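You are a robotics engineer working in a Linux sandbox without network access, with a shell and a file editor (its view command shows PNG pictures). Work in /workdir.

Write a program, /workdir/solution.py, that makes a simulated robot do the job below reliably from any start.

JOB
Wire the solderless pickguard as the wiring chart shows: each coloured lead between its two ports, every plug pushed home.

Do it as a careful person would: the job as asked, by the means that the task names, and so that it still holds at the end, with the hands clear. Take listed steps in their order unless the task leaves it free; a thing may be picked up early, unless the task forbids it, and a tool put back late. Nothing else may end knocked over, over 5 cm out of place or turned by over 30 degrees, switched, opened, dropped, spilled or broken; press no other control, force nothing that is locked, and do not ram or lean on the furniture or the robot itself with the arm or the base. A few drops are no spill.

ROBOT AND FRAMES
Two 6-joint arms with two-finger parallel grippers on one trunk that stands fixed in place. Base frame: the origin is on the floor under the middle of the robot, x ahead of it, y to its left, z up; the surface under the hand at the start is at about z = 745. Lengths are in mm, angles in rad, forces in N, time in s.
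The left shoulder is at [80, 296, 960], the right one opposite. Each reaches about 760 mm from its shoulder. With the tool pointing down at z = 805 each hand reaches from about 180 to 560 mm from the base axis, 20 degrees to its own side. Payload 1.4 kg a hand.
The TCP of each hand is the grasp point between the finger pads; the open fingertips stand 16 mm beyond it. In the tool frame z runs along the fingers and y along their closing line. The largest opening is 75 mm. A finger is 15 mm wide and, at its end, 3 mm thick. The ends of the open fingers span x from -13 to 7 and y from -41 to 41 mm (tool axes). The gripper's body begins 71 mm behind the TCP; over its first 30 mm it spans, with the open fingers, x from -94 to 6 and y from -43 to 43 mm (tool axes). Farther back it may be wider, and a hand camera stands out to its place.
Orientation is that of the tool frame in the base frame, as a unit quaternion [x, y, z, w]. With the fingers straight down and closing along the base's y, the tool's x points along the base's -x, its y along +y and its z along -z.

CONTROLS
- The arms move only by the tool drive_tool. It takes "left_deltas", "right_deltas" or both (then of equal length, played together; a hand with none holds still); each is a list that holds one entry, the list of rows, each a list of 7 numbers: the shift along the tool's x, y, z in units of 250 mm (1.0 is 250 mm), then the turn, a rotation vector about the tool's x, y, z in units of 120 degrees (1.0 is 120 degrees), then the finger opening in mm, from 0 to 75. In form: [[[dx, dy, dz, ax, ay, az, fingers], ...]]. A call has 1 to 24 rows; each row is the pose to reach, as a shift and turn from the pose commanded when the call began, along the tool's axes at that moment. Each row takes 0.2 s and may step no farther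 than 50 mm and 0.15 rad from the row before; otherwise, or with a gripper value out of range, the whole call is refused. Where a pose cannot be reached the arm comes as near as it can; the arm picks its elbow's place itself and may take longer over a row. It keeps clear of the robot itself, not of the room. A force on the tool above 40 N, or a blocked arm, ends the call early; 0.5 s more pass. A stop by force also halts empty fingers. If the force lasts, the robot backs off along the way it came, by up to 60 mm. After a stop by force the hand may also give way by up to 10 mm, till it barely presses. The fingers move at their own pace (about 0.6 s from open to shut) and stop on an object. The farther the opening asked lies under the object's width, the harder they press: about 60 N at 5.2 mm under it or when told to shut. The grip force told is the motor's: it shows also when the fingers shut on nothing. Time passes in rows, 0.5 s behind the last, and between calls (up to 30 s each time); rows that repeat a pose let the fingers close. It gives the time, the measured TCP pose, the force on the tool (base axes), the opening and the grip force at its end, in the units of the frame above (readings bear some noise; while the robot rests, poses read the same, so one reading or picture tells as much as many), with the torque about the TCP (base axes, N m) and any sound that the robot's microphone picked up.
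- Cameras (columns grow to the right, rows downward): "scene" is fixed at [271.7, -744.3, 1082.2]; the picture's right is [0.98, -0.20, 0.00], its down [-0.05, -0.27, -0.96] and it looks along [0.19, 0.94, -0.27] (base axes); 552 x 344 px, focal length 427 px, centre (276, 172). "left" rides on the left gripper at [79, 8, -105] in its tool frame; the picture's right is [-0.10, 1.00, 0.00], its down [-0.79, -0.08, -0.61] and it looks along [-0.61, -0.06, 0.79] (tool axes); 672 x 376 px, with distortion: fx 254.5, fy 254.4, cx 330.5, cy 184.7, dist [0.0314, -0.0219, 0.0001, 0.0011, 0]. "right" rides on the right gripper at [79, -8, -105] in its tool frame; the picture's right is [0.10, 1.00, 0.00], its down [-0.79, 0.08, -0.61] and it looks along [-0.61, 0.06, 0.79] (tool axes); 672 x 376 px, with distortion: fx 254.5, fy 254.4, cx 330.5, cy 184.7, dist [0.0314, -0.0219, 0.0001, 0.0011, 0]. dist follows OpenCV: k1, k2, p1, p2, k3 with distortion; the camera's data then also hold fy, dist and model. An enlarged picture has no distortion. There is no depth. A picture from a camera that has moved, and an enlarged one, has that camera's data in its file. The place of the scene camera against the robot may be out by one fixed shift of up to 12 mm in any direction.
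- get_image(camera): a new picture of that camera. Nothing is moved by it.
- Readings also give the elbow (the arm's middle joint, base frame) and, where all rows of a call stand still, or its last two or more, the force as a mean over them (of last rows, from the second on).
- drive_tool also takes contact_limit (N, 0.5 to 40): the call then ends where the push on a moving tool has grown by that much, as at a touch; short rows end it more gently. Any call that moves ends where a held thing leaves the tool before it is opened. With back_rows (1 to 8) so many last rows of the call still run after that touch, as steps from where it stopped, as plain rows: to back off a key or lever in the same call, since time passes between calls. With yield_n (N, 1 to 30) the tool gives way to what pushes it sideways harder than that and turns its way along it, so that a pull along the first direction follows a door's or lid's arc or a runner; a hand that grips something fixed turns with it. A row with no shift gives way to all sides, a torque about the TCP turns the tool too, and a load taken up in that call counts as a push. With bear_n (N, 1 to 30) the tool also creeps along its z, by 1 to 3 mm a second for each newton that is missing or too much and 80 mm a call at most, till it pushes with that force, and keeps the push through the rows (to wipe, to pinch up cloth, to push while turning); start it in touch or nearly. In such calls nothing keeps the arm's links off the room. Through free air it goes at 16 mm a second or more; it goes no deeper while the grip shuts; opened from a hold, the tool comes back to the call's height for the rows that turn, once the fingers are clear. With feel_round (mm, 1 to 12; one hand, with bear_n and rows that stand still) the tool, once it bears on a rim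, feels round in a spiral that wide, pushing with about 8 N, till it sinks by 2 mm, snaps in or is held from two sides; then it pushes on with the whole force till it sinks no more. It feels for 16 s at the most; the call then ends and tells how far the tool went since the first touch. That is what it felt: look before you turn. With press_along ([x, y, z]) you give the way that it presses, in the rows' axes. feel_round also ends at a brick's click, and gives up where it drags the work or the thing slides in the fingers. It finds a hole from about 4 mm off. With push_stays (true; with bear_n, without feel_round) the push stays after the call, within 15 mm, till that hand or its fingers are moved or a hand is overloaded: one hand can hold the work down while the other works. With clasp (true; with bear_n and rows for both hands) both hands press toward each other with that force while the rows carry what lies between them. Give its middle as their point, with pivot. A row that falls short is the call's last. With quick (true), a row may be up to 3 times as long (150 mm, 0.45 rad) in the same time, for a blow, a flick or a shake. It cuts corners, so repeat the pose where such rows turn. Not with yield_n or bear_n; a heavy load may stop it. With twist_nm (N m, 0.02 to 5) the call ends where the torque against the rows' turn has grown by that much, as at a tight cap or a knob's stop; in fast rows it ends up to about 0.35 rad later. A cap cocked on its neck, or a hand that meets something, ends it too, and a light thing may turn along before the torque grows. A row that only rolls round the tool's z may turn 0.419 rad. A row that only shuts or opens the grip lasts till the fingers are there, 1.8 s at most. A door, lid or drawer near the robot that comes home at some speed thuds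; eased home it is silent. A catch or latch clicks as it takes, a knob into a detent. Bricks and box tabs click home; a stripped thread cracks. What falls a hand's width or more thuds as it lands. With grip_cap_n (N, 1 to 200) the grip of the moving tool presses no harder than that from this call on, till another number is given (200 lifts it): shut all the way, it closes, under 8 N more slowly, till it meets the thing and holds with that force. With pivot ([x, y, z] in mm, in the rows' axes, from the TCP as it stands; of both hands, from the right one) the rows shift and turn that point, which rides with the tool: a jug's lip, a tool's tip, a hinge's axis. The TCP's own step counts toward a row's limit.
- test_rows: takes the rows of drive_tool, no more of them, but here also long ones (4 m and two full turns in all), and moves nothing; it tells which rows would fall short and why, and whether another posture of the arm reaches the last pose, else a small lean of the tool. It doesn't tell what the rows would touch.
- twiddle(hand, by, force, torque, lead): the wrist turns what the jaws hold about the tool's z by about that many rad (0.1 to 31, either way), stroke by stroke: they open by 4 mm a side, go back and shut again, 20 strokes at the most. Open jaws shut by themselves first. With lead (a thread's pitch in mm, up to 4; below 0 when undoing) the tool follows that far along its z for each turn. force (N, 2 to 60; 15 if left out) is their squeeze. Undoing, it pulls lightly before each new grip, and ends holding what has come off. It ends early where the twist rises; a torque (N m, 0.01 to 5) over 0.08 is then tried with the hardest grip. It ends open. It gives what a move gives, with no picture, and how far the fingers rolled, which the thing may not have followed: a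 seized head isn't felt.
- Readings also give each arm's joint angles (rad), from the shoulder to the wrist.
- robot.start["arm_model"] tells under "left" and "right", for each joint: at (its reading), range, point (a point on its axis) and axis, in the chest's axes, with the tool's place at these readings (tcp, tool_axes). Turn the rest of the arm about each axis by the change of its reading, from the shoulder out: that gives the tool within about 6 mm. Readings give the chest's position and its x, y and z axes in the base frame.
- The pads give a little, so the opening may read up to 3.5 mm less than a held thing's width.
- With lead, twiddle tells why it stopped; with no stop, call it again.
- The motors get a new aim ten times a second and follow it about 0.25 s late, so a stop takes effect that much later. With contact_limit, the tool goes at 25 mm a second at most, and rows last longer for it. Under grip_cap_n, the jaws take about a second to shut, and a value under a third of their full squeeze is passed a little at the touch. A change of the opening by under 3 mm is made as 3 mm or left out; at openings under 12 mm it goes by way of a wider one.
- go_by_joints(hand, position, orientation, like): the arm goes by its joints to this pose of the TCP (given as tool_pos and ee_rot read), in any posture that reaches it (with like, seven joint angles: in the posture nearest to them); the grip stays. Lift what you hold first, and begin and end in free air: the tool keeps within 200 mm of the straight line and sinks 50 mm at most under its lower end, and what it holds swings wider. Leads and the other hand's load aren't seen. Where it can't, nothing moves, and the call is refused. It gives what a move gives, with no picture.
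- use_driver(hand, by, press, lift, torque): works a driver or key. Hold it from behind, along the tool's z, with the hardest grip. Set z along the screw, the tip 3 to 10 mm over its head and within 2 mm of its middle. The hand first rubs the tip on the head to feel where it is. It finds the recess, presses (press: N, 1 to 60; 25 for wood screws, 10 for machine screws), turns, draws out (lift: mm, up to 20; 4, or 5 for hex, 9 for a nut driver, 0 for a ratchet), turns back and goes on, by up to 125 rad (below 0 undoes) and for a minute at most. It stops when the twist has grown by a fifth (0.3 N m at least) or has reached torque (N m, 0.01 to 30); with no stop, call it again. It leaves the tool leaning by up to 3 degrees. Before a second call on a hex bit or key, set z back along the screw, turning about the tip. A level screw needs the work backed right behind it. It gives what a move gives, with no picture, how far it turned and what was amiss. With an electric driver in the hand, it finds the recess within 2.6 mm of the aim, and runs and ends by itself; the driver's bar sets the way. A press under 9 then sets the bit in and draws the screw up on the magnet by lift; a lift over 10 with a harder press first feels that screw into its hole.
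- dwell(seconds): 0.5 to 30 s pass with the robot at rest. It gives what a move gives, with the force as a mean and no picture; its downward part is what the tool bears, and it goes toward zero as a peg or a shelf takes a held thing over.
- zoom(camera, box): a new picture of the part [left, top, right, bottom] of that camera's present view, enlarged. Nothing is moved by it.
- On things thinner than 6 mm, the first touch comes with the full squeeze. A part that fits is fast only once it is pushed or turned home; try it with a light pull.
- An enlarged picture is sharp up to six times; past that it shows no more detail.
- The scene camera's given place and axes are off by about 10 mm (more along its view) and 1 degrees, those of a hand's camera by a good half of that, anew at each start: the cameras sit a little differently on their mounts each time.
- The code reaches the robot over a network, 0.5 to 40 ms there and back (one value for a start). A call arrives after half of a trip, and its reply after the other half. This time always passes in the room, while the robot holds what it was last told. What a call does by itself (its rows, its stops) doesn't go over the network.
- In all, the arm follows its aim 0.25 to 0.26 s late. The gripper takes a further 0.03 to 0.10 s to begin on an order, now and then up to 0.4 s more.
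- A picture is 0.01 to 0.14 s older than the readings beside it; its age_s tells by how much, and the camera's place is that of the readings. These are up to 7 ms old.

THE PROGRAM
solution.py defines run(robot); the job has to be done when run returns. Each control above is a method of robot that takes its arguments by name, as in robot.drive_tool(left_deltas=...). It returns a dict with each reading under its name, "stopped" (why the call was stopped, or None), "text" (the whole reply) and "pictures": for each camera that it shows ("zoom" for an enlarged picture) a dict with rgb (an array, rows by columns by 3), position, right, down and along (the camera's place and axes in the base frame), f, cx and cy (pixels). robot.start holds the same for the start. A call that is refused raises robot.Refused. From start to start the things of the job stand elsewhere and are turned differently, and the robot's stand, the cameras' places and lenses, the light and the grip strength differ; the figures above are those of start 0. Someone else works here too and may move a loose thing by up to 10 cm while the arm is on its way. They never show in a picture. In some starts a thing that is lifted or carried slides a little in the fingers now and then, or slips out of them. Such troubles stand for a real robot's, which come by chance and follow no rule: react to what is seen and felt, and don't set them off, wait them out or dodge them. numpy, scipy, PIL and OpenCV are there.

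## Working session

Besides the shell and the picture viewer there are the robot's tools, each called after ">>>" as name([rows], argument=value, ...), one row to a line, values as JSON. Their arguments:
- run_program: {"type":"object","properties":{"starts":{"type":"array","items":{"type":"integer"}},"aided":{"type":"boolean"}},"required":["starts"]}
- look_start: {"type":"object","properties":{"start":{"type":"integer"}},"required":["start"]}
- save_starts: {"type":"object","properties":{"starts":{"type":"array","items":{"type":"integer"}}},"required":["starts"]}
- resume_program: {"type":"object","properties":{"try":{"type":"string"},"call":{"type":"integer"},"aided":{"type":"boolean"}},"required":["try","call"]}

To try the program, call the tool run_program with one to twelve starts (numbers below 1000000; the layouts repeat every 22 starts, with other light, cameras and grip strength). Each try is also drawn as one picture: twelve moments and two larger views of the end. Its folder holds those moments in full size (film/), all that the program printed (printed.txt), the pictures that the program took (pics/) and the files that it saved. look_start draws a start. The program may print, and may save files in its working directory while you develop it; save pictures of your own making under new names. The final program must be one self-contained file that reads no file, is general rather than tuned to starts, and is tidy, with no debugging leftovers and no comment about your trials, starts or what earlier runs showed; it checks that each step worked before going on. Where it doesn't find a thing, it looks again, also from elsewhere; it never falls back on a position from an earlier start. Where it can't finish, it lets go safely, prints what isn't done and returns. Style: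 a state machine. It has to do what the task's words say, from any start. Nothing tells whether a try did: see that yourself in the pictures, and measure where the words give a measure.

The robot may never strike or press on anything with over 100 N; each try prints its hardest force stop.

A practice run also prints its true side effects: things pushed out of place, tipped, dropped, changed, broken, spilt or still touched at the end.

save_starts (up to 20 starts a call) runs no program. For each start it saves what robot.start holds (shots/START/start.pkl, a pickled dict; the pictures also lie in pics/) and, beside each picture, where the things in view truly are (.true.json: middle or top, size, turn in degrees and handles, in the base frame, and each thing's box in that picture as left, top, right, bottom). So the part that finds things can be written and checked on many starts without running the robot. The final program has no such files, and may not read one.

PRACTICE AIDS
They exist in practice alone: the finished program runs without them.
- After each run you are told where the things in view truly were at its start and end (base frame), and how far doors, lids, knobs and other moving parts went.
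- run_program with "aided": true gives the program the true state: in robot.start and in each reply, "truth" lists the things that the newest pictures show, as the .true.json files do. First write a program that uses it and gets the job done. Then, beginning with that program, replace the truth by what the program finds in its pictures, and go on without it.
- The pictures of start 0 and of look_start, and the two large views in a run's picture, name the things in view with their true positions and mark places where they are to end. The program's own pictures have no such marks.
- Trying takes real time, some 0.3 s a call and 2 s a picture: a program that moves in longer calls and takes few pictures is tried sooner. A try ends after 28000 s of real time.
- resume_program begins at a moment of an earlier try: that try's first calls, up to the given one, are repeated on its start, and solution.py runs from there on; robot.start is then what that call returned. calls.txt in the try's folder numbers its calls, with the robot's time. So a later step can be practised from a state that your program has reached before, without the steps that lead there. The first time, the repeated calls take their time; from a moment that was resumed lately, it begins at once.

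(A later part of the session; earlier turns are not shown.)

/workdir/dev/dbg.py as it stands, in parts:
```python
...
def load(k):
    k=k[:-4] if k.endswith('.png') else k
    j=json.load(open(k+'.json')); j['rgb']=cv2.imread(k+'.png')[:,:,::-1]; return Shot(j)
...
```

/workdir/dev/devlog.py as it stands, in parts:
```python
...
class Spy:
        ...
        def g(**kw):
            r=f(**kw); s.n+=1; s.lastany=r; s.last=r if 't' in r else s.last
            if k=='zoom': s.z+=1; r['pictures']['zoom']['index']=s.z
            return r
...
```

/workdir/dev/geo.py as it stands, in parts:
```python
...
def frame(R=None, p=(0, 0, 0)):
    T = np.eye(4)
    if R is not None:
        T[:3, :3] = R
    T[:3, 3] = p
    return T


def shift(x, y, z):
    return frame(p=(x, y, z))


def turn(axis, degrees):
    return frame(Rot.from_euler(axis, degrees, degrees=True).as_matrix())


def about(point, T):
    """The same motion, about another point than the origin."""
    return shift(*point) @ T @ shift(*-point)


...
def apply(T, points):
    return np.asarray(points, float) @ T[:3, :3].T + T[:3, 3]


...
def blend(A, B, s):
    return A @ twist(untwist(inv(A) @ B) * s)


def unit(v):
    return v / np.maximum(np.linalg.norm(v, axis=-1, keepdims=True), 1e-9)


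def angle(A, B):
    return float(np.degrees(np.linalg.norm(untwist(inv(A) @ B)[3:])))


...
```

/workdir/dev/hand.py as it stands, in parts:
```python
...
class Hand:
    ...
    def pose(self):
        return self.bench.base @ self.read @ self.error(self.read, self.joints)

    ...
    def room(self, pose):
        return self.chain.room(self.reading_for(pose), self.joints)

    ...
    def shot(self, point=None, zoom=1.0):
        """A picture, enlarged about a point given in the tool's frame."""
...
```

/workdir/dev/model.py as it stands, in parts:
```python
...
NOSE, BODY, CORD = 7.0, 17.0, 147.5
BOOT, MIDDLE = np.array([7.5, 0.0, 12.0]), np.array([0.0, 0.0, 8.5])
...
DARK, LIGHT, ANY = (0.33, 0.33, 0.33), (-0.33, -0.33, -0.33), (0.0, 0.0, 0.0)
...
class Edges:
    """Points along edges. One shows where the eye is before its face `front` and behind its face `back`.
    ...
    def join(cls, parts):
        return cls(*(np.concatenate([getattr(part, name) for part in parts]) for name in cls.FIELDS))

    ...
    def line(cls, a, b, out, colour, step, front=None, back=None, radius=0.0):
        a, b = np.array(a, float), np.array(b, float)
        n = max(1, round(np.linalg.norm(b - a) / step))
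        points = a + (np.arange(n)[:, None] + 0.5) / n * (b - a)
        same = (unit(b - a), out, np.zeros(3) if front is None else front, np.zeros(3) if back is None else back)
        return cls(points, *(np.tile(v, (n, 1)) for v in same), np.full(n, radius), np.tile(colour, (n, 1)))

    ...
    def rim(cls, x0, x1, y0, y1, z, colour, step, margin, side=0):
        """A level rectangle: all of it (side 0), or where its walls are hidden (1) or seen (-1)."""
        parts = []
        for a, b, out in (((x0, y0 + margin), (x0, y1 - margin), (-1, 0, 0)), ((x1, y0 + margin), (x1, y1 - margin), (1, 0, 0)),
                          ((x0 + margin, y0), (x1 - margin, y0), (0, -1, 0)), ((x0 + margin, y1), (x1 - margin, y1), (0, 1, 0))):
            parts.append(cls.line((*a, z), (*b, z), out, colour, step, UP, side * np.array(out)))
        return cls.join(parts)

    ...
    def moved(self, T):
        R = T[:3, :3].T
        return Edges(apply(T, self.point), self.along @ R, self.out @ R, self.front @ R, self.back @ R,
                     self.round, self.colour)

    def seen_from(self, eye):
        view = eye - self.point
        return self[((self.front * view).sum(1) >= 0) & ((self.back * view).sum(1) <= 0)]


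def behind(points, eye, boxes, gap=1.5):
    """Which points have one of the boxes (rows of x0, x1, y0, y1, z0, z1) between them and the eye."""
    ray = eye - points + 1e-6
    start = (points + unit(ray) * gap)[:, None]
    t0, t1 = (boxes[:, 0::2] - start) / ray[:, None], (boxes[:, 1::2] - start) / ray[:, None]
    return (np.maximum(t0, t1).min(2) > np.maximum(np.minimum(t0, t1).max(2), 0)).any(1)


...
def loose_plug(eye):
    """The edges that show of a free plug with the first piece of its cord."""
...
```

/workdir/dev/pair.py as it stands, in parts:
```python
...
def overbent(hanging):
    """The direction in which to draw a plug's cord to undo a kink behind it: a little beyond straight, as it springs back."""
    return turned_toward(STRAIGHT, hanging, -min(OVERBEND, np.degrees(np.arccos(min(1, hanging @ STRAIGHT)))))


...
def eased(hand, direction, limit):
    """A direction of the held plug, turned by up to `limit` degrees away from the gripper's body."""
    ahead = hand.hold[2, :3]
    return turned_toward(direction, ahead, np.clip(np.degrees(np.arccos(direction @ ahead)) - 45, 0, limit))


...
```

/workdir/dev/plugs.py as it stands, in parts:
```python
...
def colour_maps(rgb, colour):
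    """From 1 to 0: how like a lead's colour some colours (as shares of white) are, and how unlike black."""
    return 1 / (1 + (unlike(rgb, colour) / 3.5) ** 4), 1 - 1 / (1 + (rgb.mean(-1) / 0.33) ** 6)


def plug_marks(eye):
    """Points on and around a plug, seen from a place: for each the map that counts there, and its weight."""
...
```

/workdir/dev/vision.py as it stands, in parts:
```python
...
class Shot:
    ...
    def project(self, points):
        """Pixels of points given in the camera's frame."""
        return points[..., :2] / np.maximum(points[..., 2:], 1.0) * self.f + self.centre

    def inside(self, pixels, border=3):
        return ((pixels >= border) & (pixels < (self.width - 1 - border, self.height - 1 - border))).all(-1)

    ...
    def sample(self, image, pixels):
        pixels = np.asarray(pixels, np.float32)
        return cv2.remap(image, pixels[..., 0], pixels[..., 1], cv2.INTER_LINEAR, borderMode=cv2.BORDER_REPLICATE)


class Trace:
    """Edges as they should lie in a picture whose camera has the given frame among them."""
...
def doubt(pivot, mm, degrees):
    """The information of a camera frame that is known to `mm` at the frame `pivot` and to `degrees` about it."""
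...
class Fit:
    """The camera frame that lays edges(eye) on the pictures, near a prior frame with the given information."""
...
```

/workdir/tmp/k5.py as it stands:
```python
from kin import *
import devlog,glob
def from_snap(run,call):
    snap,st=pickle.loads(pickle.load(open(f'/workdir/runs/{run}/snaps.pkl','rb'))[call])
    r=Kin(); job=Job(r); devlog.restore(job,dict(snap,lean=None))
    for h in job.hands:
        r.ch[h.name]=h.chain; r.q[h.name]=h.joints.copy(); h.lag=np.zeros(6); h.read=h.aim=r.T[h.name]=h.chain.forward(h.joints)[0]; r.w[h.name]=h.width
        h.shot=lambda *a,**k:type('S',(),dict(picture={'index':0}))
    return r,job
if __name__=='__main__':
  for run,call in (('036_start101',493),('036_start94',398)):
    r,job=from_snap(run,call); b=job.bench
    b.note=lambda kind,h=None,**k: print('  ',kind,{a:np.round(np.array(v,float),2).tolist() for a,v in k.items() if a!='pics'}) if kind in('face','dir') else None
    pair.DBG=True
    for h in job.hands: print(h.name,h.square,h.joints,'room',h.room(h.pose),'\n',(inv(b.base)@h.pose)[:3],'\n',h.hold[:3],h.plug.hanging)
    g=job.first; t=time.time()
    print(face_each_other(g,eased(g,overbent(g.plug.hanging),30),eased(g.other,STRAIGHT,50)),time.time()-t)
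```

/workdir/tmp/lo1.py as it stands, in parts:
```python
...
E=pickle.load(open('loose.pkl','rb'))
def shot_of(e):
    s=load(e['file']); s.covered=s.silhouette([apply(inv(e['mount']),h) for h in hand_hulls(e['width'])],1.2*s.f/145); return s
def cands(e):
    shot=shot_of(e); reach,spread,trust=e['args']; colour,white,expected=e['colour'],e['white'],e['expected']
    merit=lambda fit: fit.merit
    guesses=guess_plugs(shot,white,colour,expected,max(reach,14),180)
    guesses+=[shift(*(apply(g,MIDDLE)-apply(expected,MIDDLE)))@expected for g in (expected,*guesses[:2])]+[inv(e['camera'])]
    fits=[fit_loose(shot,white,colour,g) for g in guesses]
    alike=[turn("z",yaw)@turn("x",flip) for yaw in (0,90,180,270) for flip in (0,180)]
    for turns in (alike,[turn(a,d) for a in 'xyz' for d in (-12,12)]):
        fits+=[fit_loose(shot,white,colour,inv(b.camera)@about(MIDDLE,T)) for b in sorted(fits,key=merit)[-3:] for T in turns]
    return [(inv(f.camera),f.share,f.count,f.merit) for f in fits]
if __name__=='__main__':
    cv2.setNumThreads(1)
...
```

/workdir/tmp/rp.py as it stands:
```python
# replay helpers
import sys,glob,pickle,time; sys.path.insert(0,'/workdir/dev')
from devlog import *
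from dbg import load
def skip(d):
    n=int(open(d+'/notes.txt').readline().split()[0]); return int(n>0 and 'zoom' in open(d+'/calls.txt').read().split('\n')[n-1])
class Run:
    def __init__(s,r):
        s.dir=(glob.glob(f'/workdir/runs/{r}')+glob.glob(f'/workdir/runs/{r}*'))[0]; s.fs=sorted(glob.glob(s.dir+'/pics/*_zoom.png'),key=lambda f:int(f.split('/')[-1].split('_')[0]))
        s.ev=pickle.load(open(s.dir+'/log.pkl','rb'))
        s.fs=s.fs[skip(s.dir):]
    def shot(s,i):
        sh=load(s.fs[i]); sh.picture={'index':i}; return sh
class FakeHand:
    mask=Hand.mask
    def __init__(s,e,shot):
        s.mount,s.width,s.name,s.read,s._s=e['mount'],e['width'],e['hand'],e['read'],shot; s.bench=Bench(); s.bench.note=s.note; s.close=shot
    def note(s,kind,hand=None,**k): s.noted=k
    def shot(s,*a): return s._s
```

```bash
cd /workdir/tmp; cat > k6.py <<'EOF'
from k5 import *
def ways(hand,leaving,places,along,shares):
    boot=hand.hold@shift(*BOOT); start=hand.pose@boot
    least=Rot.align_vectors([along],[start[:3,:3]@leaving])[0]
    for spin in range(-150,151,30):
        goal=frame((Rot.from_rotvec(along*spin*DEGREE)*least).as_matrix()@start[:3,:3])
        poses=[frame(blend(start,goal,s)[:3,:3],p)@inv(boot) for s,p in zip(shares,places)]
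        if hand.room(poses[-1])>.15 and all(hand.room(p)>.04 for p in poses[:-1]): yield spin,poses
for run,call in (('036_start101',493),('036_start94',398)):
  for arc,shares in ((0,(.25,.5,.75,1)),(1,(.25,.5,.75,1)),(1,(0.05,.2,.55,1))):
    r,job=from_snap(run,call); b=job.bench; g=job.first; k=g.other; print(run,arc,shares)
    L,K=eased(g,overbent(g.plug.hanging),0),eased(k,STRAIGHT,20)
    middle=apply(b.base,(430,0,1120)); G0,K0=(apply(h.pose@h.hold,BOOT) for h in (g,k))
    for dip,heading in product((60,40,20,0),(-30,0,30,60)):
        along=(b.base@turn("z",(90+heading)*g.side)@turn("y",dip))[:3,0]
        mids=np.linspace((G0+K0)/2,middle,5)[1:]; half=np.linspace((G0-K0)/2,62*along,5)[1:]
        if arc: half=62*unit(half)
        A=list(ways(k,K,mids-half,along,shares)); B=list(ways(g,L,mids+half,-along,shares)) if A else []
        gs=[(min(x),a,c,np.round(x)) for (a,p),(c,q) in product(A,B) for x in [[gap((u,11),(v,30)) for u,v in zip(p,q)]]]
        if gs: print('  ',dip,heading,max(gs,key=lambda t:t[0]))
EOF
python k6.py; cat lo1a.txt lo1b.txt
```

```text
036_start101 0 (0.25, 0.5, 0.75, 1)
   60 -30 (np.float64(2.34599226909315), 90, 120, array([2., 3., 2., 6.]))
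   60 0 (np.float64(2.123392834384416), 60, 90, array([2., 3., 3., 5.]))
   40 -30 (np.float64(1.4637710637587225), 60, 90, array([4., 2., 1., 6.]))
   40 0 (np.float64(3.050510107260272), 30, 120, array([ 3.,  6., 12.,  5.]))
   20 -30 (np.float64(2.0313222056202878), 60, 150, array([2., 3., 3., 7.]))
   20 0 (np.float64(3.7967560379713174), 30, 120, array([ 4.,  8., 19.,  6.]))
   0 -30 (np.float64(2.2335514274851898), 0, 150, array([ 4.,  2.,  3., 22.]))
   0 0 (np.float64(5.131615865471875), 0, 150, array([6., 6., 5., 8.]))
036_start101 1 (0.25, 0.5, 0.75, 1)
   60 -30 (np.float64(2.0035235425836215), 90, 90, array([ 3., 18.,  5.,  2.]))
   60 0 (np.float64(3.252822352495258), 60, 90, array([ 3., 41., 26.,  5.]))
   40 -30 (np.float64(2.7010210561300463), 60, 150, array([ 3., 41., 38.,  6.]))
   40 0 (np.float64(4.52857953211175), 30, 120, array([ 5., 63., 47.,  5.]))
   20 -30 (np.float64(3.0260972827147232), 30, 150, array([3., 9., 3., 3.]))
   20 0 (np.float64(6.457859954768911), 30, 120, array([ 9., 45., 44.,  6.]))
   0 -30 (np.float64(2.8524098937333573), -30, 150, array([ 3.,  5., 16., 48.]))
   0 0 (np.float64(5.678662588428964), 0, 150, array([ 6., 27., 16.,  8.]))
036_start101 1 (0.05, 0.2, 0.55, 1)
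   60 -30 (np.float64(2.6507779368375757), 90, 150, array([13.,  3., 77., 24.]))
   60 0 (np.float64(5.489473234090661), 60, 120, array([18.,  5., 66., 16.]))
   40 -30 (np.float64(2.9546921417235046), 60, 90, array([14.,  3.,  7.,  6.]))
   40 0 (np.float64(3.502953131223134), 30, 120, array([14.,  4., 64.,  5.]))
   20 -30 (np.float64(3.1186942743813244), 60, 150, array([12.,  3., 22.,  7.]))
   20 0 (np.float64(5.079548584090904), 30, 120, array([15.,  5., 51.,  6.]))
   0 -30 (np.float64(2.333096957866082), -30, 150, array([ 9.,  2., 10., 48.]))
   0 0 (np.float64(4.05527309725383), -30, 150, array([13.,  4., 38.,  4.]))
036_start94 0 (0.25, 0.5, 0.75, 1)
   0 -30 (np.float64(6.946130351601992), 90, 0, array([ 7., 70., 88., 88.]))
   0 0 (np.float64(6.081747907810419), 0, 30, array([ 6., 62., 71., 77.]))
   0 30 (np.float64(3.7715325898191483), -120, 60, array([  4.,  21.,  65., 101.]))
036_start94 1 (0.25, 0.5, 0.75, 1)
   0 -30 (np.float64(17.467293122208662), 90, 0, array([ 17., 101., 112.,  88.]))
   0 0 (np.float64(9.130927939607961), 0, -30, array([  9.,  95., 112., 100.]))
   0 30 (np.float64(4.612277028225023), -150, 30, array([ 5., 73., 84., 74.]))
036_start94 1 (0.05, 0.2, 0.55, 1)
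   0 -30 (np.float64(21.28007176695516), 90, 0, array([ 21.,  24., 104.,  88.]))
   0 0 (np.float64(12.171666761255445), 0, -30, array([ 13.,  12., 104., 100.]))
   0 30 (np.float64(5.727082839859022), -150, 30, array([ 9.,  6., 93., 74.]))
```

```bash
cd /workdir/tmp; cat lo1a.txt; cat > lo2.py <<'EOF'
from lo1 import *
C={**pickle.load(open('cand0.pkl','rb')),**pickle.load(open('cand1.pkl','rb'))}
BOXES=np.array([(-5,5,-6,6,0,BODY),(-2,2,-3.5,3.5,-NOSE,0),(5,9,-1.8,1.8,10.2,13.8)],float)
def _faces():
    out=[]
    for part,(box,inset) in enumerate(zip(BOXES,(1.0,0.4))):
        ends=box.reshape(3,2)
        for k,s in product(range(3),(0,1)):
            axes=[np.linspace(lo+inset,hi-inset,int((hi-lo)/1.3)+1) for lo,hi in ends]; axes[k]=ends[k,s:s+1]
            pts=np.array(list(product(*axes))); size=np.prod(np.delete(ends[:,1]-ends[:,0],k))/len(pts)
            out.append((pts,np.eye(3)[k]*(2*s-1)*size,part))
    return out
FACES=_faces()
def tone(rgb):
    l=np.log(rgb+12); m=l.mean(-1,keepdims=True); return np.concatenate([m/SL,(l-m)/SC],-1)
SL,SC=0.16,0.06
def alike(a,b): return 1/(1+((a-b)**2).sum(-1))**2
def region(shot,F,white,colour,ref,detail=False):
    eye=inv(F)[:3,3]; mid=apply(F,MIDDLE)
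    a=np.arange(60)*np.pi/30; ring=shot.project(mid+np.c_[np.cos(a),np.sin(a),0*a]*(20+4*(np.arange(60)%2))[:,None])
    around=tone(shot.sample(shot.smooth,ring[None])[0]); total=0; dark=0; body=0; D=[]
    for pts,n,part in FACES:
        area=n@unit(eye-pts.mean(0))
        if area<=0: continue
        pts=pts[~behind(pts,eye,BOXES+(-.4,.4,-.4,.4,-.4,.4),.7) ] if 0 else pts[~behind(pts,eye,np.delete(BOXES,part,0)+(-.4,.4,-.4,.4,-.4,.4),0)]
        px=shot.project(apply(F,pts)); px=px[shot.inside(px)]
        if len(px)<3: continue
        rgb=shot.sample(shot.smooth,px[None])[0]; t=tone(rgb); med=np.median(t,0)
        A=alike(t,med); B=np.minimum(1,4*alike(t[:,None],around).mean(1)); w=area*(ref/mid[2])**2/250
        total+=w*(A-B).sum(); D.append((part,w*len(px),A.mean(),B.mean(),np.median(rgb,0)/white))
    return (total,D) if detail else total
def draw_(shot,F,label,col=(255,0,255),ctr=None):
    im=np.ascontiguousarray(shot.rgb[:,:,::-1]); im=(255*(im/255.)**.75).astype(np.uint8); c=shot.project(ctr); r=22*shot.f/ctr[2]; k=100/r
    M=np.array([[k,0,100-k*c[0]],[0,k,100-k*c[1]]]); im=cv2.warpAffine(im,M,(200,200),flags=cv2.INTER_CUBIC)
    t=Trace(shot,loose_plug(inv(F)[:3,3]),inv(F))
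    for p in t.pixels[::2]: cv2.circle(im,tuple((M@[*p,1]).round().astype(int)),0,col,-1)
    for j,l in enumerate(label.split('\n')): cv2.putText(im,l,(2,12+13*j),0,.4,(0,255,255),1)
    return im
def sheet(ims,cols=9):
    while len(ims)%cols: ims.append(ims[0]*0)
    cv2.imwrite('m.png',np.vstack([np.hstack(ims[k:k+cols]) for k in range(0,len(ims),cols)]))
if __name__=='__main__':
    R={}
    for i in sorted(C):
        e=E[i]; s=shot_of(e); c=sorted(C[i],key=lambda c:-c[3]); u=[]
        for x in c:
            if x[1]>.3 and all(angle(x[0],y[0])>2 or np.linalg.norm((x[0]-y[0])[:3,3])>1 for y in u): u.append(x)
        u=u[:45]; ref=apply(e['expected'],MIDDLE)[2]
        R[i]=[(*x,region(s,x[0],e['white'],e['colour'],ref)) for x in u]
    pickle.dump(R,open('reg.pkl','wb')); print(len(R))
EOF
time python lo2.py
```

```text
661

real	15m4.771s
user	14m32.300s
sys	0m0.967s
661
real	0m43.014s
user	0m42.857s
sys	0m0.236s
```

```bash
cd /workdir/tmp; cat > lo3.py <<'EOF'
from lo2 import *
R=pickle.load(open('reg.pkl','rb')); W=float(sys.argv[1]); page=int(sys.argv[2]); ims=[]; n=0
for i,c in R.items():
    e=E[i]; old=inv(e['camera'])
    if not c: continue
    sur=lambda F: min(1,angle(F,e['expected'])/60)+((F-e['expected'])[2,3]/60)**2
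    b=max(c,key=lambda x:x[3]+W*x[4]-.05*sur(x[0]))
    d=apply(b[0],MIDDLE)-apply(old,MIDDLE)
    if angle(b[0],old)>12 or np.linalg.norm(d)>.03*old[2,3]:
        n+=1
        if not page*25<n<=page*25+25: continue
        s=shot_of(e); ctr=apply(b[0],MIDDLE); ref=apply(e['expected'],MIDDLE)[2]
        ims+=[draw_(s,old,f"{i} {e['run'][:3]}_{e['run'][9:]}:{e['pics'][0]}\n{e['share']:.2f} {e['merit']:.2f} {region(s,old,e['white'],e['colour'],ref):.2f}",(255,0,255),ctr),draw_(s,b[0],f"{angle(b[0],old):.0f}deg {d[2]:.0f}mm\n{b[1]:.2f} {b[3]:.2f} {b[4]:.2f}",(0,255,0),ctr)]
print(n); sheet(ims,10)
EOF
python lo3.py 1 0
```

```text
42
```

View /workdir/tmp/m.png

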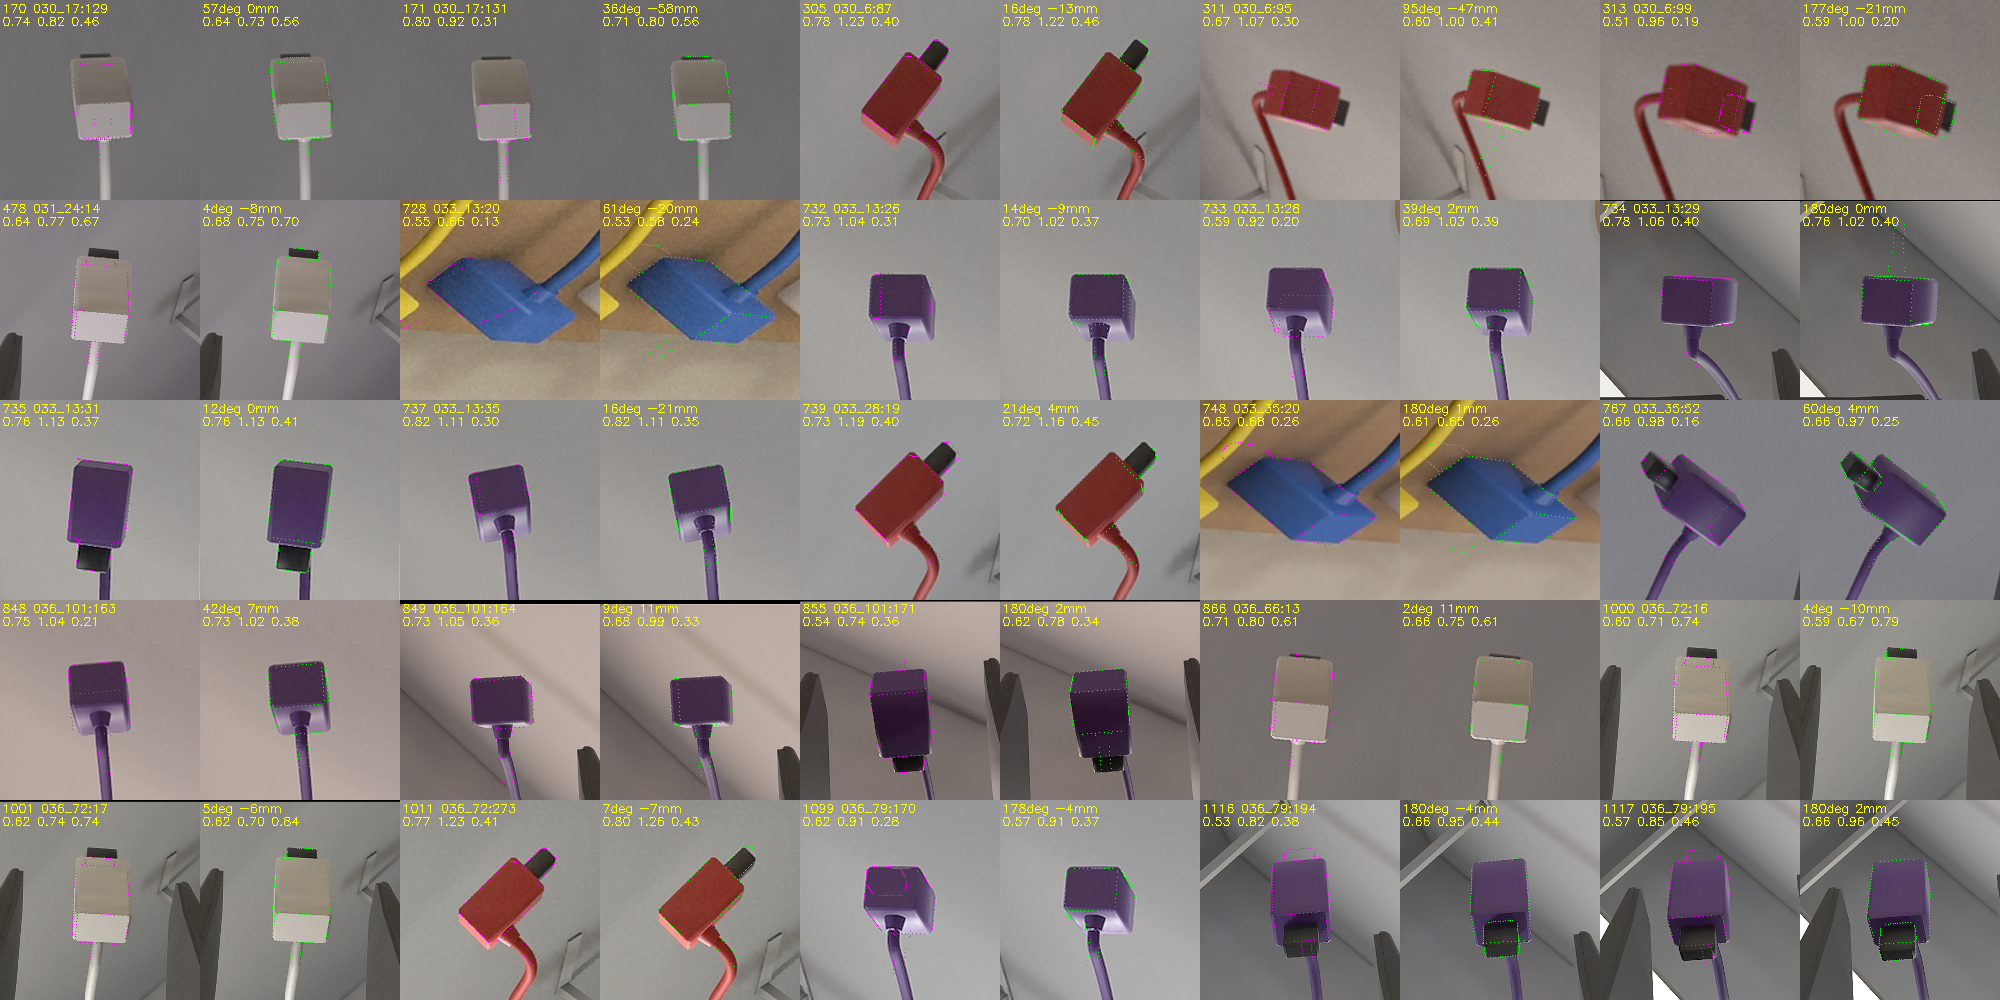

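```bash
cd /workdir/tmp; cat > lo4.py <<'EOF'
from lo2 import *
R=pickle.load(open('reg.pkl','rb')); ims=[]
for i in map(int,sys.argv[1:]):
    e=E[i]; b=max(R[i],key=lambda x:x[3]+x[4]); s=shot_of(e)
    f=Fit([s],loose_plug,inv(b[0]),doubt(b[0]@shift(*MIDDLE),12,10),(3,2,2)); t=f.traces[0]
    c=s.project(apply(b[0],MIDDLE)); r=17*s.f/apply(b[0],MIDDLE)[2]; k=300/r; M=np.array([[k,0,300-k*c[0]],[0,k,300-k*c[1]]])
    im=cv2.warpAffine((255*(s.rgb[:,:,::-1]/255.)**.75).astype(np.uint8),M,(600,600),flags=cv2.INTER_CUBIC)
    for p,m,cl in zip(t.pixels,f.miss,f.clear): cv2.circle(im,tuple((M@[*p,1]).round().astype(int)),2,(0,255,0) if cl>.1 and abs(m)<.9 else (0,200,255) if cl>.1 else (0,0,255),-1)
    cv2.putText(im,f'{i} {f.share:.2f}',(5,20),0,.6,(0,255,255),2); ims.append(im)
sheet(ims,3)
EOF
python lo4.py 1001 1117 739 733 1011 767
```

```text
(no output)
```

View /workdir/tmp/m.png

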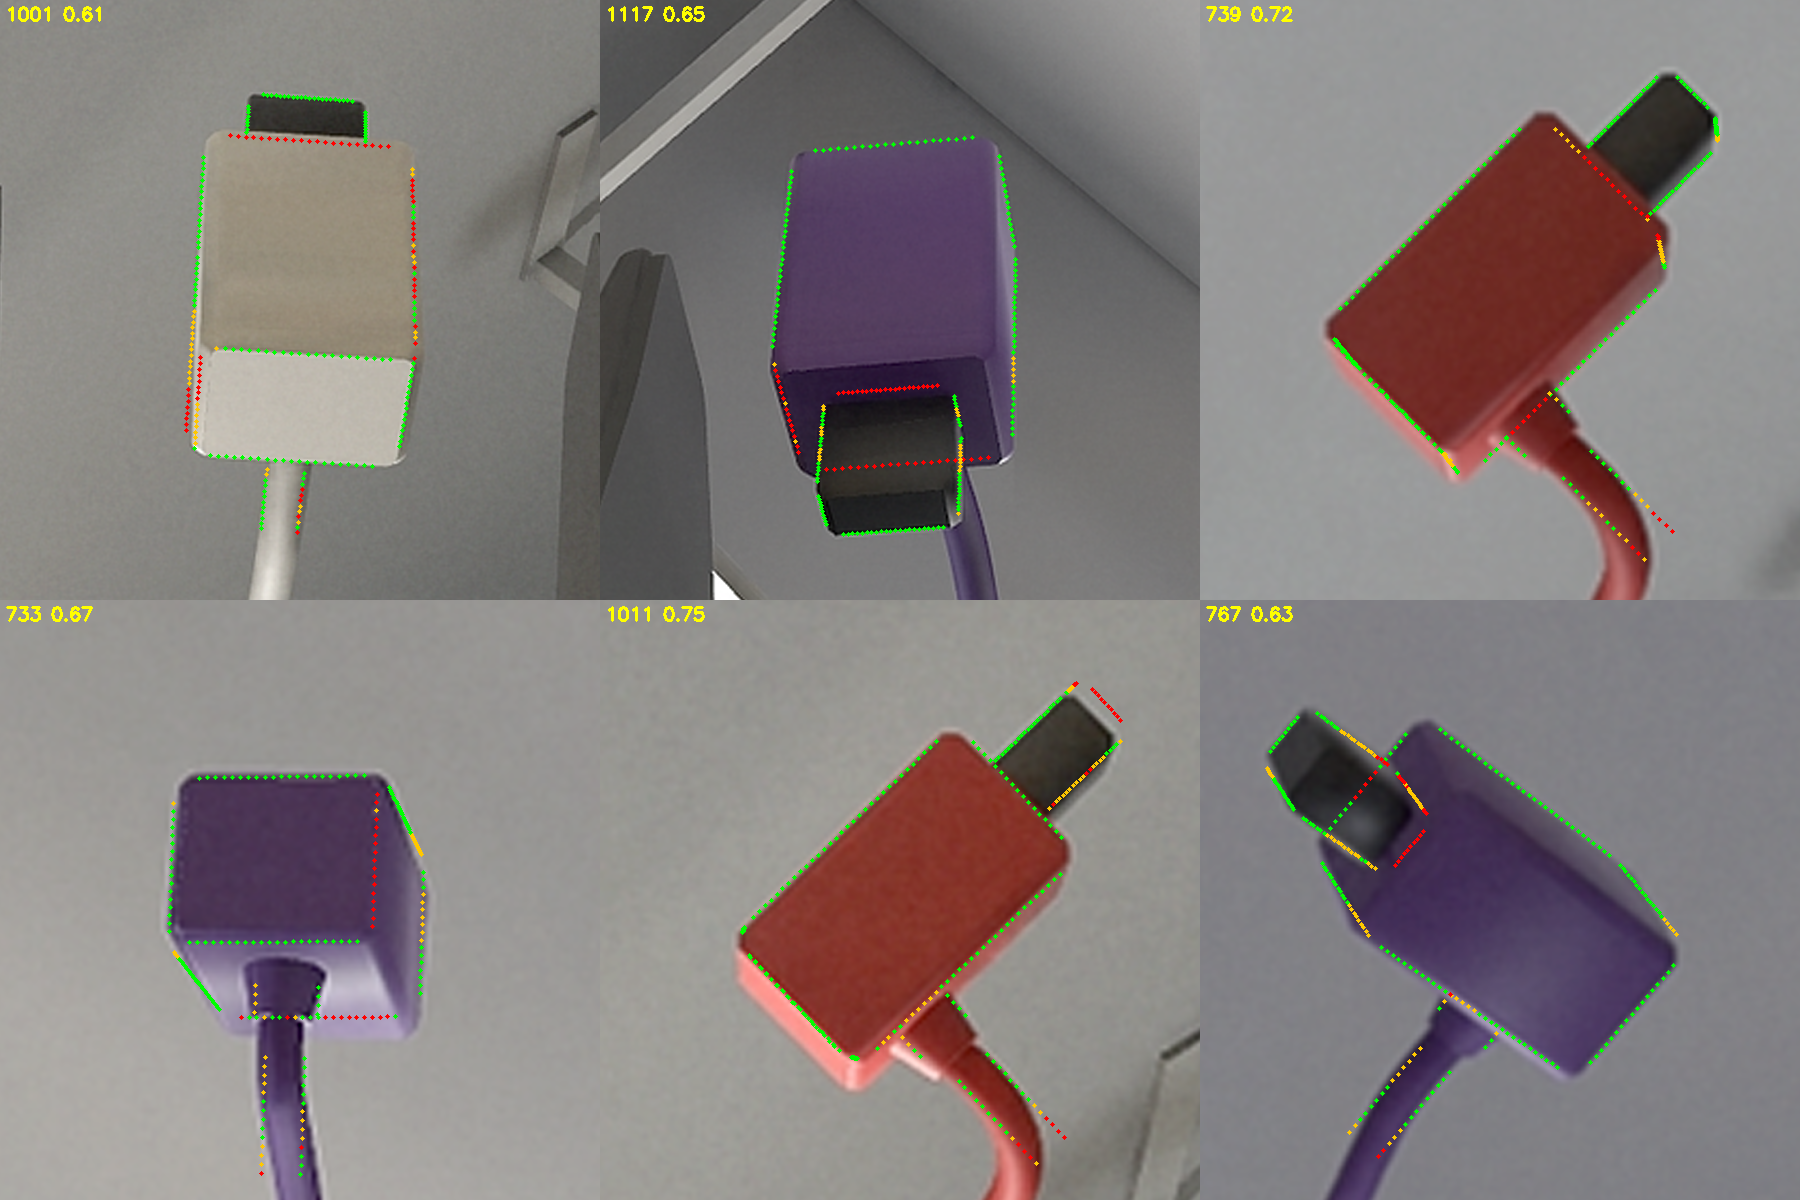

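```bash
cd /workdir/tmp; cat > lo5.py <<'EOF'
from lo2 import *
import vision
STEP=0.4
FLIP=turn('x',180)
PARTS=[(Edges.join([Edges.box((-5,5,-6,6,0,BODY-0.2),ANY,STEP,1.0,0.2),Edges.rim(-4.45,4.45,-5.45,5.45,BODY,ANY,STEP,0.6,-1),Edges.rim(-4.6,4.6,-5.6,5.6,0,ANY,STEP,0.6,-1).moved(FLIP)])),
       Edges.join([Edges.box((-2,2,-3.5,3.5,-NOSE,0.2),ANY,STEP,0.4,0.1),Edges.rim(-1.85,1.85,-3.35,3.35,NOSE,ANY,STEP,0.3,-1).moved(FLIP)])]
PB=np.array([(-4.8,4.8,-5.8,5.8,0,BODY),(-2,2,-3.5,3.5,-NOSE,0),(5,12,-1.5,1.5,10.5,13.5)],float)
def lp(eye):
    side=unit(np.cross((1,0,0),eye-BOOT))
    cord=Edges.join([Edges.line(BOOT+(a,0,0)+s*side*d,BOOT+(b,0,0),s*side,ANY,STEP,radius=r) for s in(-1,1) for a,b,r,d in((-2.2,0.2,1.7,0.4),(1.2,6,1.1,0))])
    parts=[p.seen_from(eye) for p in PARTS]+[cord]
    return Edges.join([p[~behind(p.point+unit(p.out)*p.round[:,None],eye,np.delete(PB,k,0),0.1)] for k,p in enumerate(parts)])
PS,PI,TOL=0.4,0.1,0.16
def fl(shot,white,colour,start,ref,reach=2.4):
    reaches=np.geomspace(max(4,reach*shot.f/start[2,3]),2,6).round()
    fit=Fit([shot],lp,inv(start),doubt(start@shift(*MIDDLE),12,10),(*reaches,2))
    if not fit.count: fit.merit=fit.edge=fit.col=-1; return fit
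    t=fit.traces[0]; e=t.edges; length=np.linalg.norm(shot.project(e.point+STEP*e.along)-shot.project(e.point),axis=1)*ref/shot.f
    hit=np.minimum(1,fit.clear*3)/(1+(fit.miss/max(.9,TOL*shot.f/ref))**4); v=unit(e.point)
    w=np.where(e.round>0,1,np.clip(np.minimum(-(e.front*v).sum(1),(e.back*v).sum(1))/.15,0,1))
    fit.edge=((hit-np.where(e.round>0,PS,PI))*length*w).sum()/50
    marks,kinds,weights=plug_marks(fit.camera[:3,3])
    body,nose=colour_maps(shot.sample(shot.smooth,shot.project(apply(inv(fit.camera),marks))[None])[0]/white,colour)
    fit.col=weights@np.where(kinds==BODY_MAP,body,nose); fit.merit=fit.edge+fit.col
    return fit
def search(e,starts,rounds=3):
    shot=shot_of(e); ref=apply(e['expected'],MIDDLE)[2]; f=lambda s,r=2.4: fl(shot,e['white'],e['colour'],s,ref,r)
    fits=[f(s) for s in starts]; rng=np.random.default_rng(0)
    def top(n):
        u=[]
        for x in sorted(fits,key=lambda x:-x.merit):
            if all(angle(x.camera,y.camera)>8 for y in u): u.append(x)
            if len(u)==n: break
        return [inv(x.camera) for x in u]
    for k in range(rounds):
        if k==1: fits+=[f(b@about(MIDDLE,turn('z',y)@turn('x',fp))) for b in top(2) for y in(0,90,180,270) for fp in(0,180)]
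        for b in top(3):
            for _ in range(8):
                m=apply(b,MIDDLE); fits.append(f(shift(*(m*rng.normal(0,.05)+rng.normal(0,.7,3)))@b@about(MIDDLE,frame(Rot.from_rotvec(rng.normal(0,.14,3)).as_matrix())),rng.choice((.8,2))))
    return shot,fits
def show(shot,f,label,S=400):
    F=inv(f.camera); t=f.traces[0]; c=shot.project(apply(F,MIDDLE)); r=18*shot.f/apply(F,MIDDLE)[2]; k=S/2/r; M=np.array([[k,0,S/2-k*c[0]],[0,k,S/2-k*c[1]]])
    im=cv2.warpAffine((255*(shot.rgb[:,:,::-1]/255.)**.75).astype(np.uint8),M,(S,S),flags=cv2.INTER_CUBIC)
    for p,m,cl in zip(t.pixels,f.miss,f.clear): cv2.circle(im,tuple((M@[*p,1]).round().astype(int)),1 if S>250 else 0,(0,255,0) if cl>.1 and abs(m)<1.2 else (0,200,255) if cl>.1 else (0,0,255),-1)
    cv2.putText(im,label,(3,14),0,.45,(0,255,255),1); return im
if __name__=='__main__':
    R=pickle.load(open('reg.pkl','rb')); ims=[]
    for i in map(int,sys.argv[1:]):
        t=time.time(); shot,fits=search(E[i],[x[0] for x in R[i][:12]]); f=max(fits,key=lambda x:x.merit)
        o=max((x for x in fits if angle(x.camera,f.camera)>25),key=lambda x:x.merit)
        ims.append(show(shot,f,f'{i} {f.edge:.2f} {f.col:.2f} next {o.merit-f.merit:.2f} {angle(o.camera,f.camera):.0f} dz {(inv(f.camera)-inv(E[i]["camera"]))[2,3]:.0f}'))
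    print(time.time()-t); sheet(ims,5)
EOF
python lo5.py 1001 1117 739 733 1011 767 170 171 311 313 734 735 737 848 855
```

```text
1.9307901859283447
```

View /workdir/tmp/m.png

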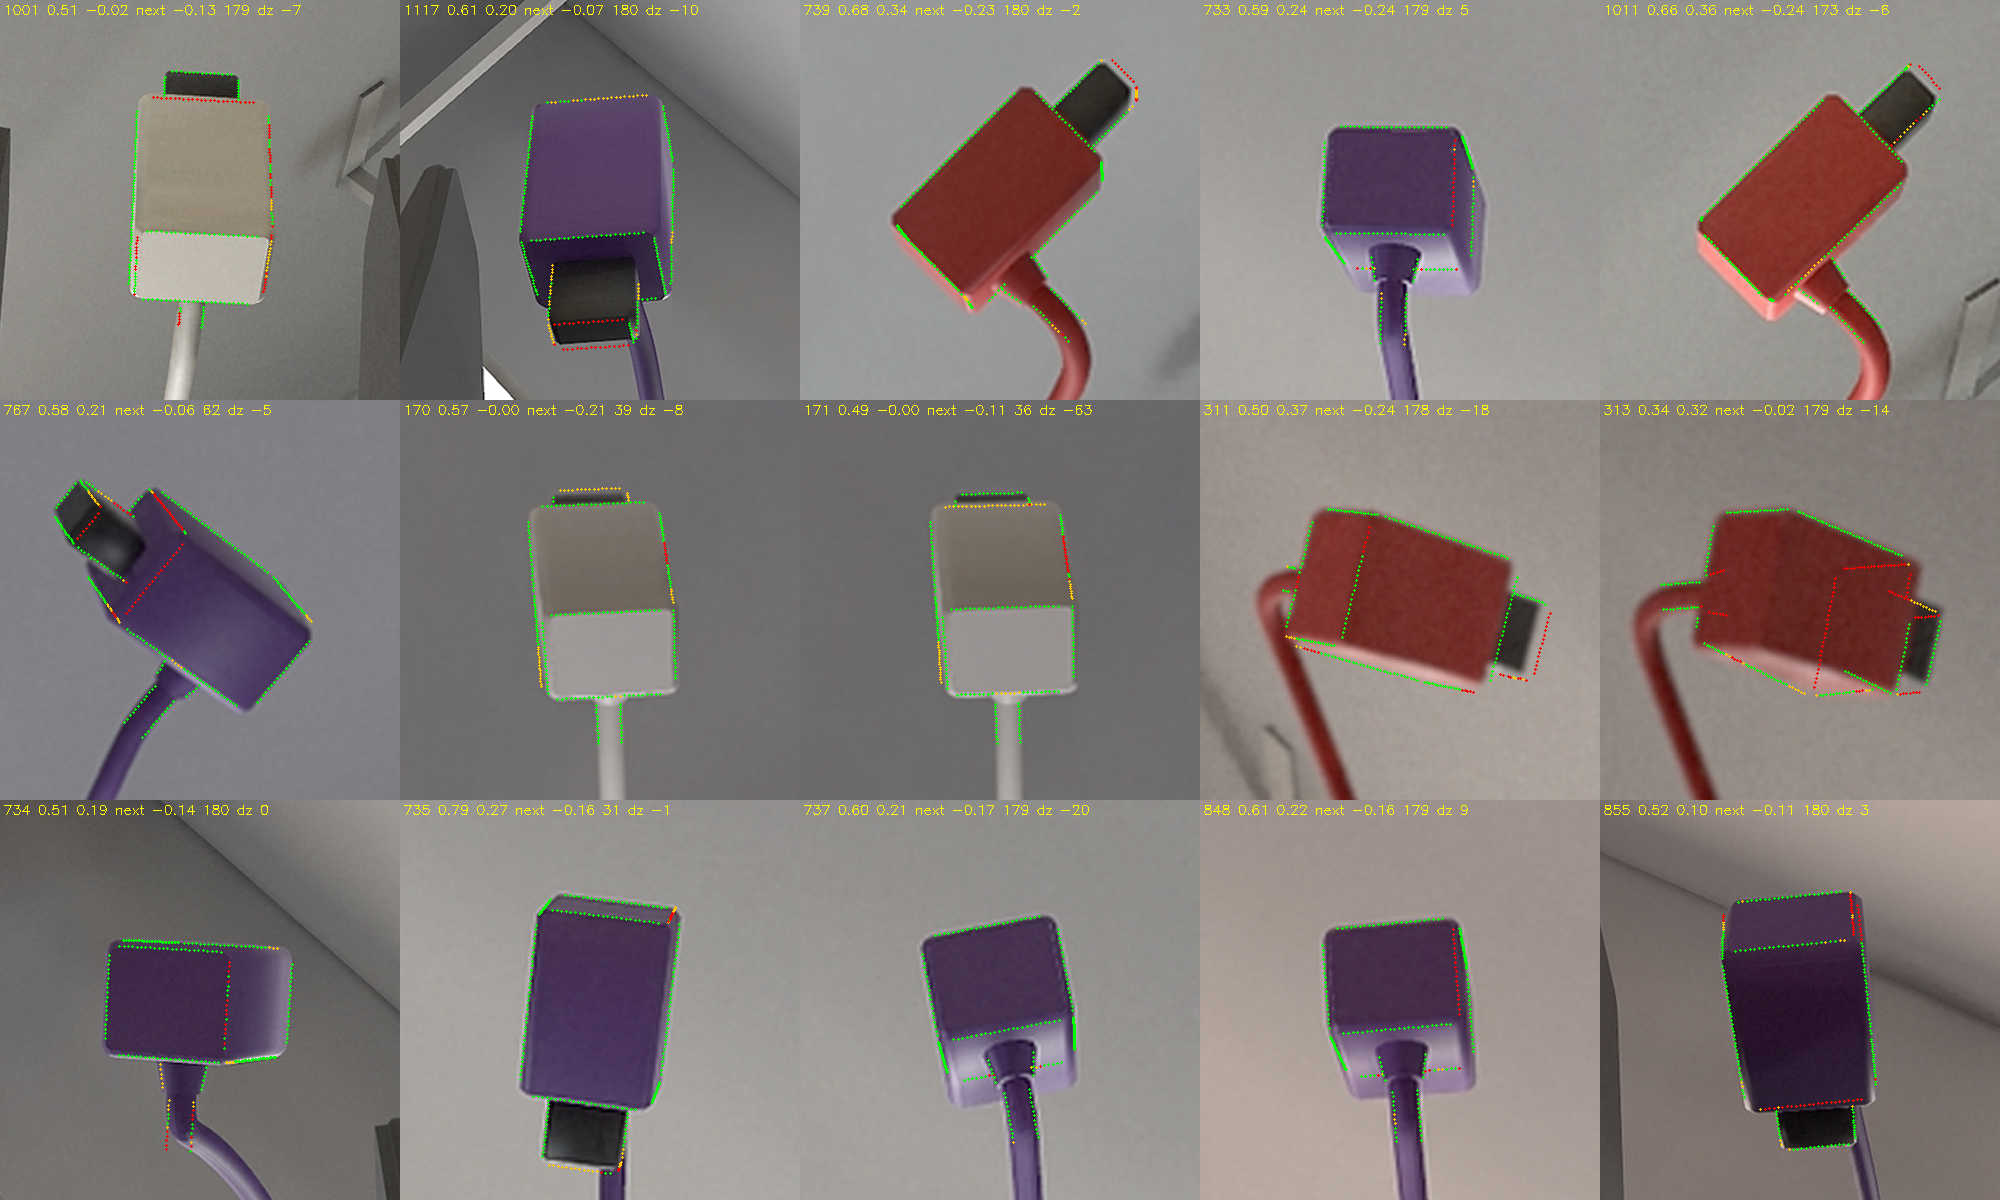

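```bash
cd /workdir/tmp; cat > lo6.py <<'EOF'
from lo5 import *
import copy
def figure(shot,ref):
    k=int(24*shot.f/ref)*2+1
    bg=cv2.medianBlur(shot.rgb,min(k,255)).astype(np.float32)
    d=((tone(shot.smooth)-tone(bg))**2).sum(-1); m=d/(d+1.5)
    out=copy.copy(shot); out.smooth=np.repeat(np.float32(m*100)[...,None],3,2); return out
if __name__=='__main__':
    ims=[]
    for i in map(int,sys.argv[1:]):
        e=E[i]; s=shot_of(e); F=inv(e['camera']); g=figure(s,apply(e['expected'],MIDDLE)[2]); S=200
        c=s.project(apply(F,MIDDLE)); r=24*s.f/apply(e['expected'],MIDDLE)[2]; k=S/2/r; M=np.array([[k,0,S/2-k*c[0]],[0,k,S/2-k*c[1]]])
        ims+=[cv2.warpAffine(x,M,(S,S)) for x in (s.rgb[:,:,::-1],np.uint8(g.smooth*2.55))]; cv2.putText(ims[-2],str(i),(3,14),0,.45,(0,255,255),1)
    sheet(ims,10)
EOF
python - <<'EOF'
import pickle
E=pickle.load(open('/workdir/tmp/loose.pkl','rb'))
print([(i,e['run'][4:],e['pics'][0]) for i,e in enumerate(E) if e['args'][2]==0 or e['args'][0]==18][:60])
print([(i,e['pics'][0]) for i,e in enumerate(E) if e['run']=='036_start94' and e['pics'][0]>120])
print([(i,e['pics'][0]) for i,e in enumerate(E) if e['run']=='036_start79' and e['pics'][0]>325])
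print([i for i,e in enumerate(E) if e['run'][:3]=='036' and e['colour']=='black'])
EOF
```

```text
[(726, 'start13', 18), (727, 'start13', 19), (728, 'start13', 20), (729, 'start13', 23), (746, 'start35', 18), (747, 'start35', 19), (748, 'start35', 20), (749, 'start35', 23), (842, 'start101', 155), (843, 'start101', 156), (844, 'start101', 159), (1093, 'start79', 162), (1094, 'start79', 163), (1095, 'start79', 166)]
[(1264, 127), (1265, 128), (1266, 129), (1267, 130), (1268, 131), (1269, 132), (1270, 134), (1271, 135), (1272, 137), (1273, 138), (1274, 139), (1275, 140), (1276, 141), (1277, 143), (1278, 144), (1279, 146), (1280, 147), (1281, 148), (1282, 149), (1283, 150), (1284, 152), (1285, 153)]
[(1139, 327), (1140, 328), (1141, 329), (1142, 330), (1143, 331), (1144, 332), (1145, 333)]
[837, 838, 839, 840, 841, 881, 882, 883, 884, 885, 913, 914, 915, 916, 932, 933, 934, 965, 966, 967, 1024, 1025, 1026, 1042, 1043, 1044, 1045, 1088, 1089, 1090, 1091, 1092, 1149, 1150, 1151, 1152, 1153, 1200, 1201, 1202, 1219, 1220, 1221, 1222]
```

```bash
cd /workdir/tmp; python lo6.py 1001 1117 739 733 1011 767 170 171 311 313 734 848 855 842 843 844 1095 1264 1268 1269 1271 1277 1282 1144 1145 841 885 916 967 1026 1045 1092 1153 1202 1222
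```

```text
(no output)
```

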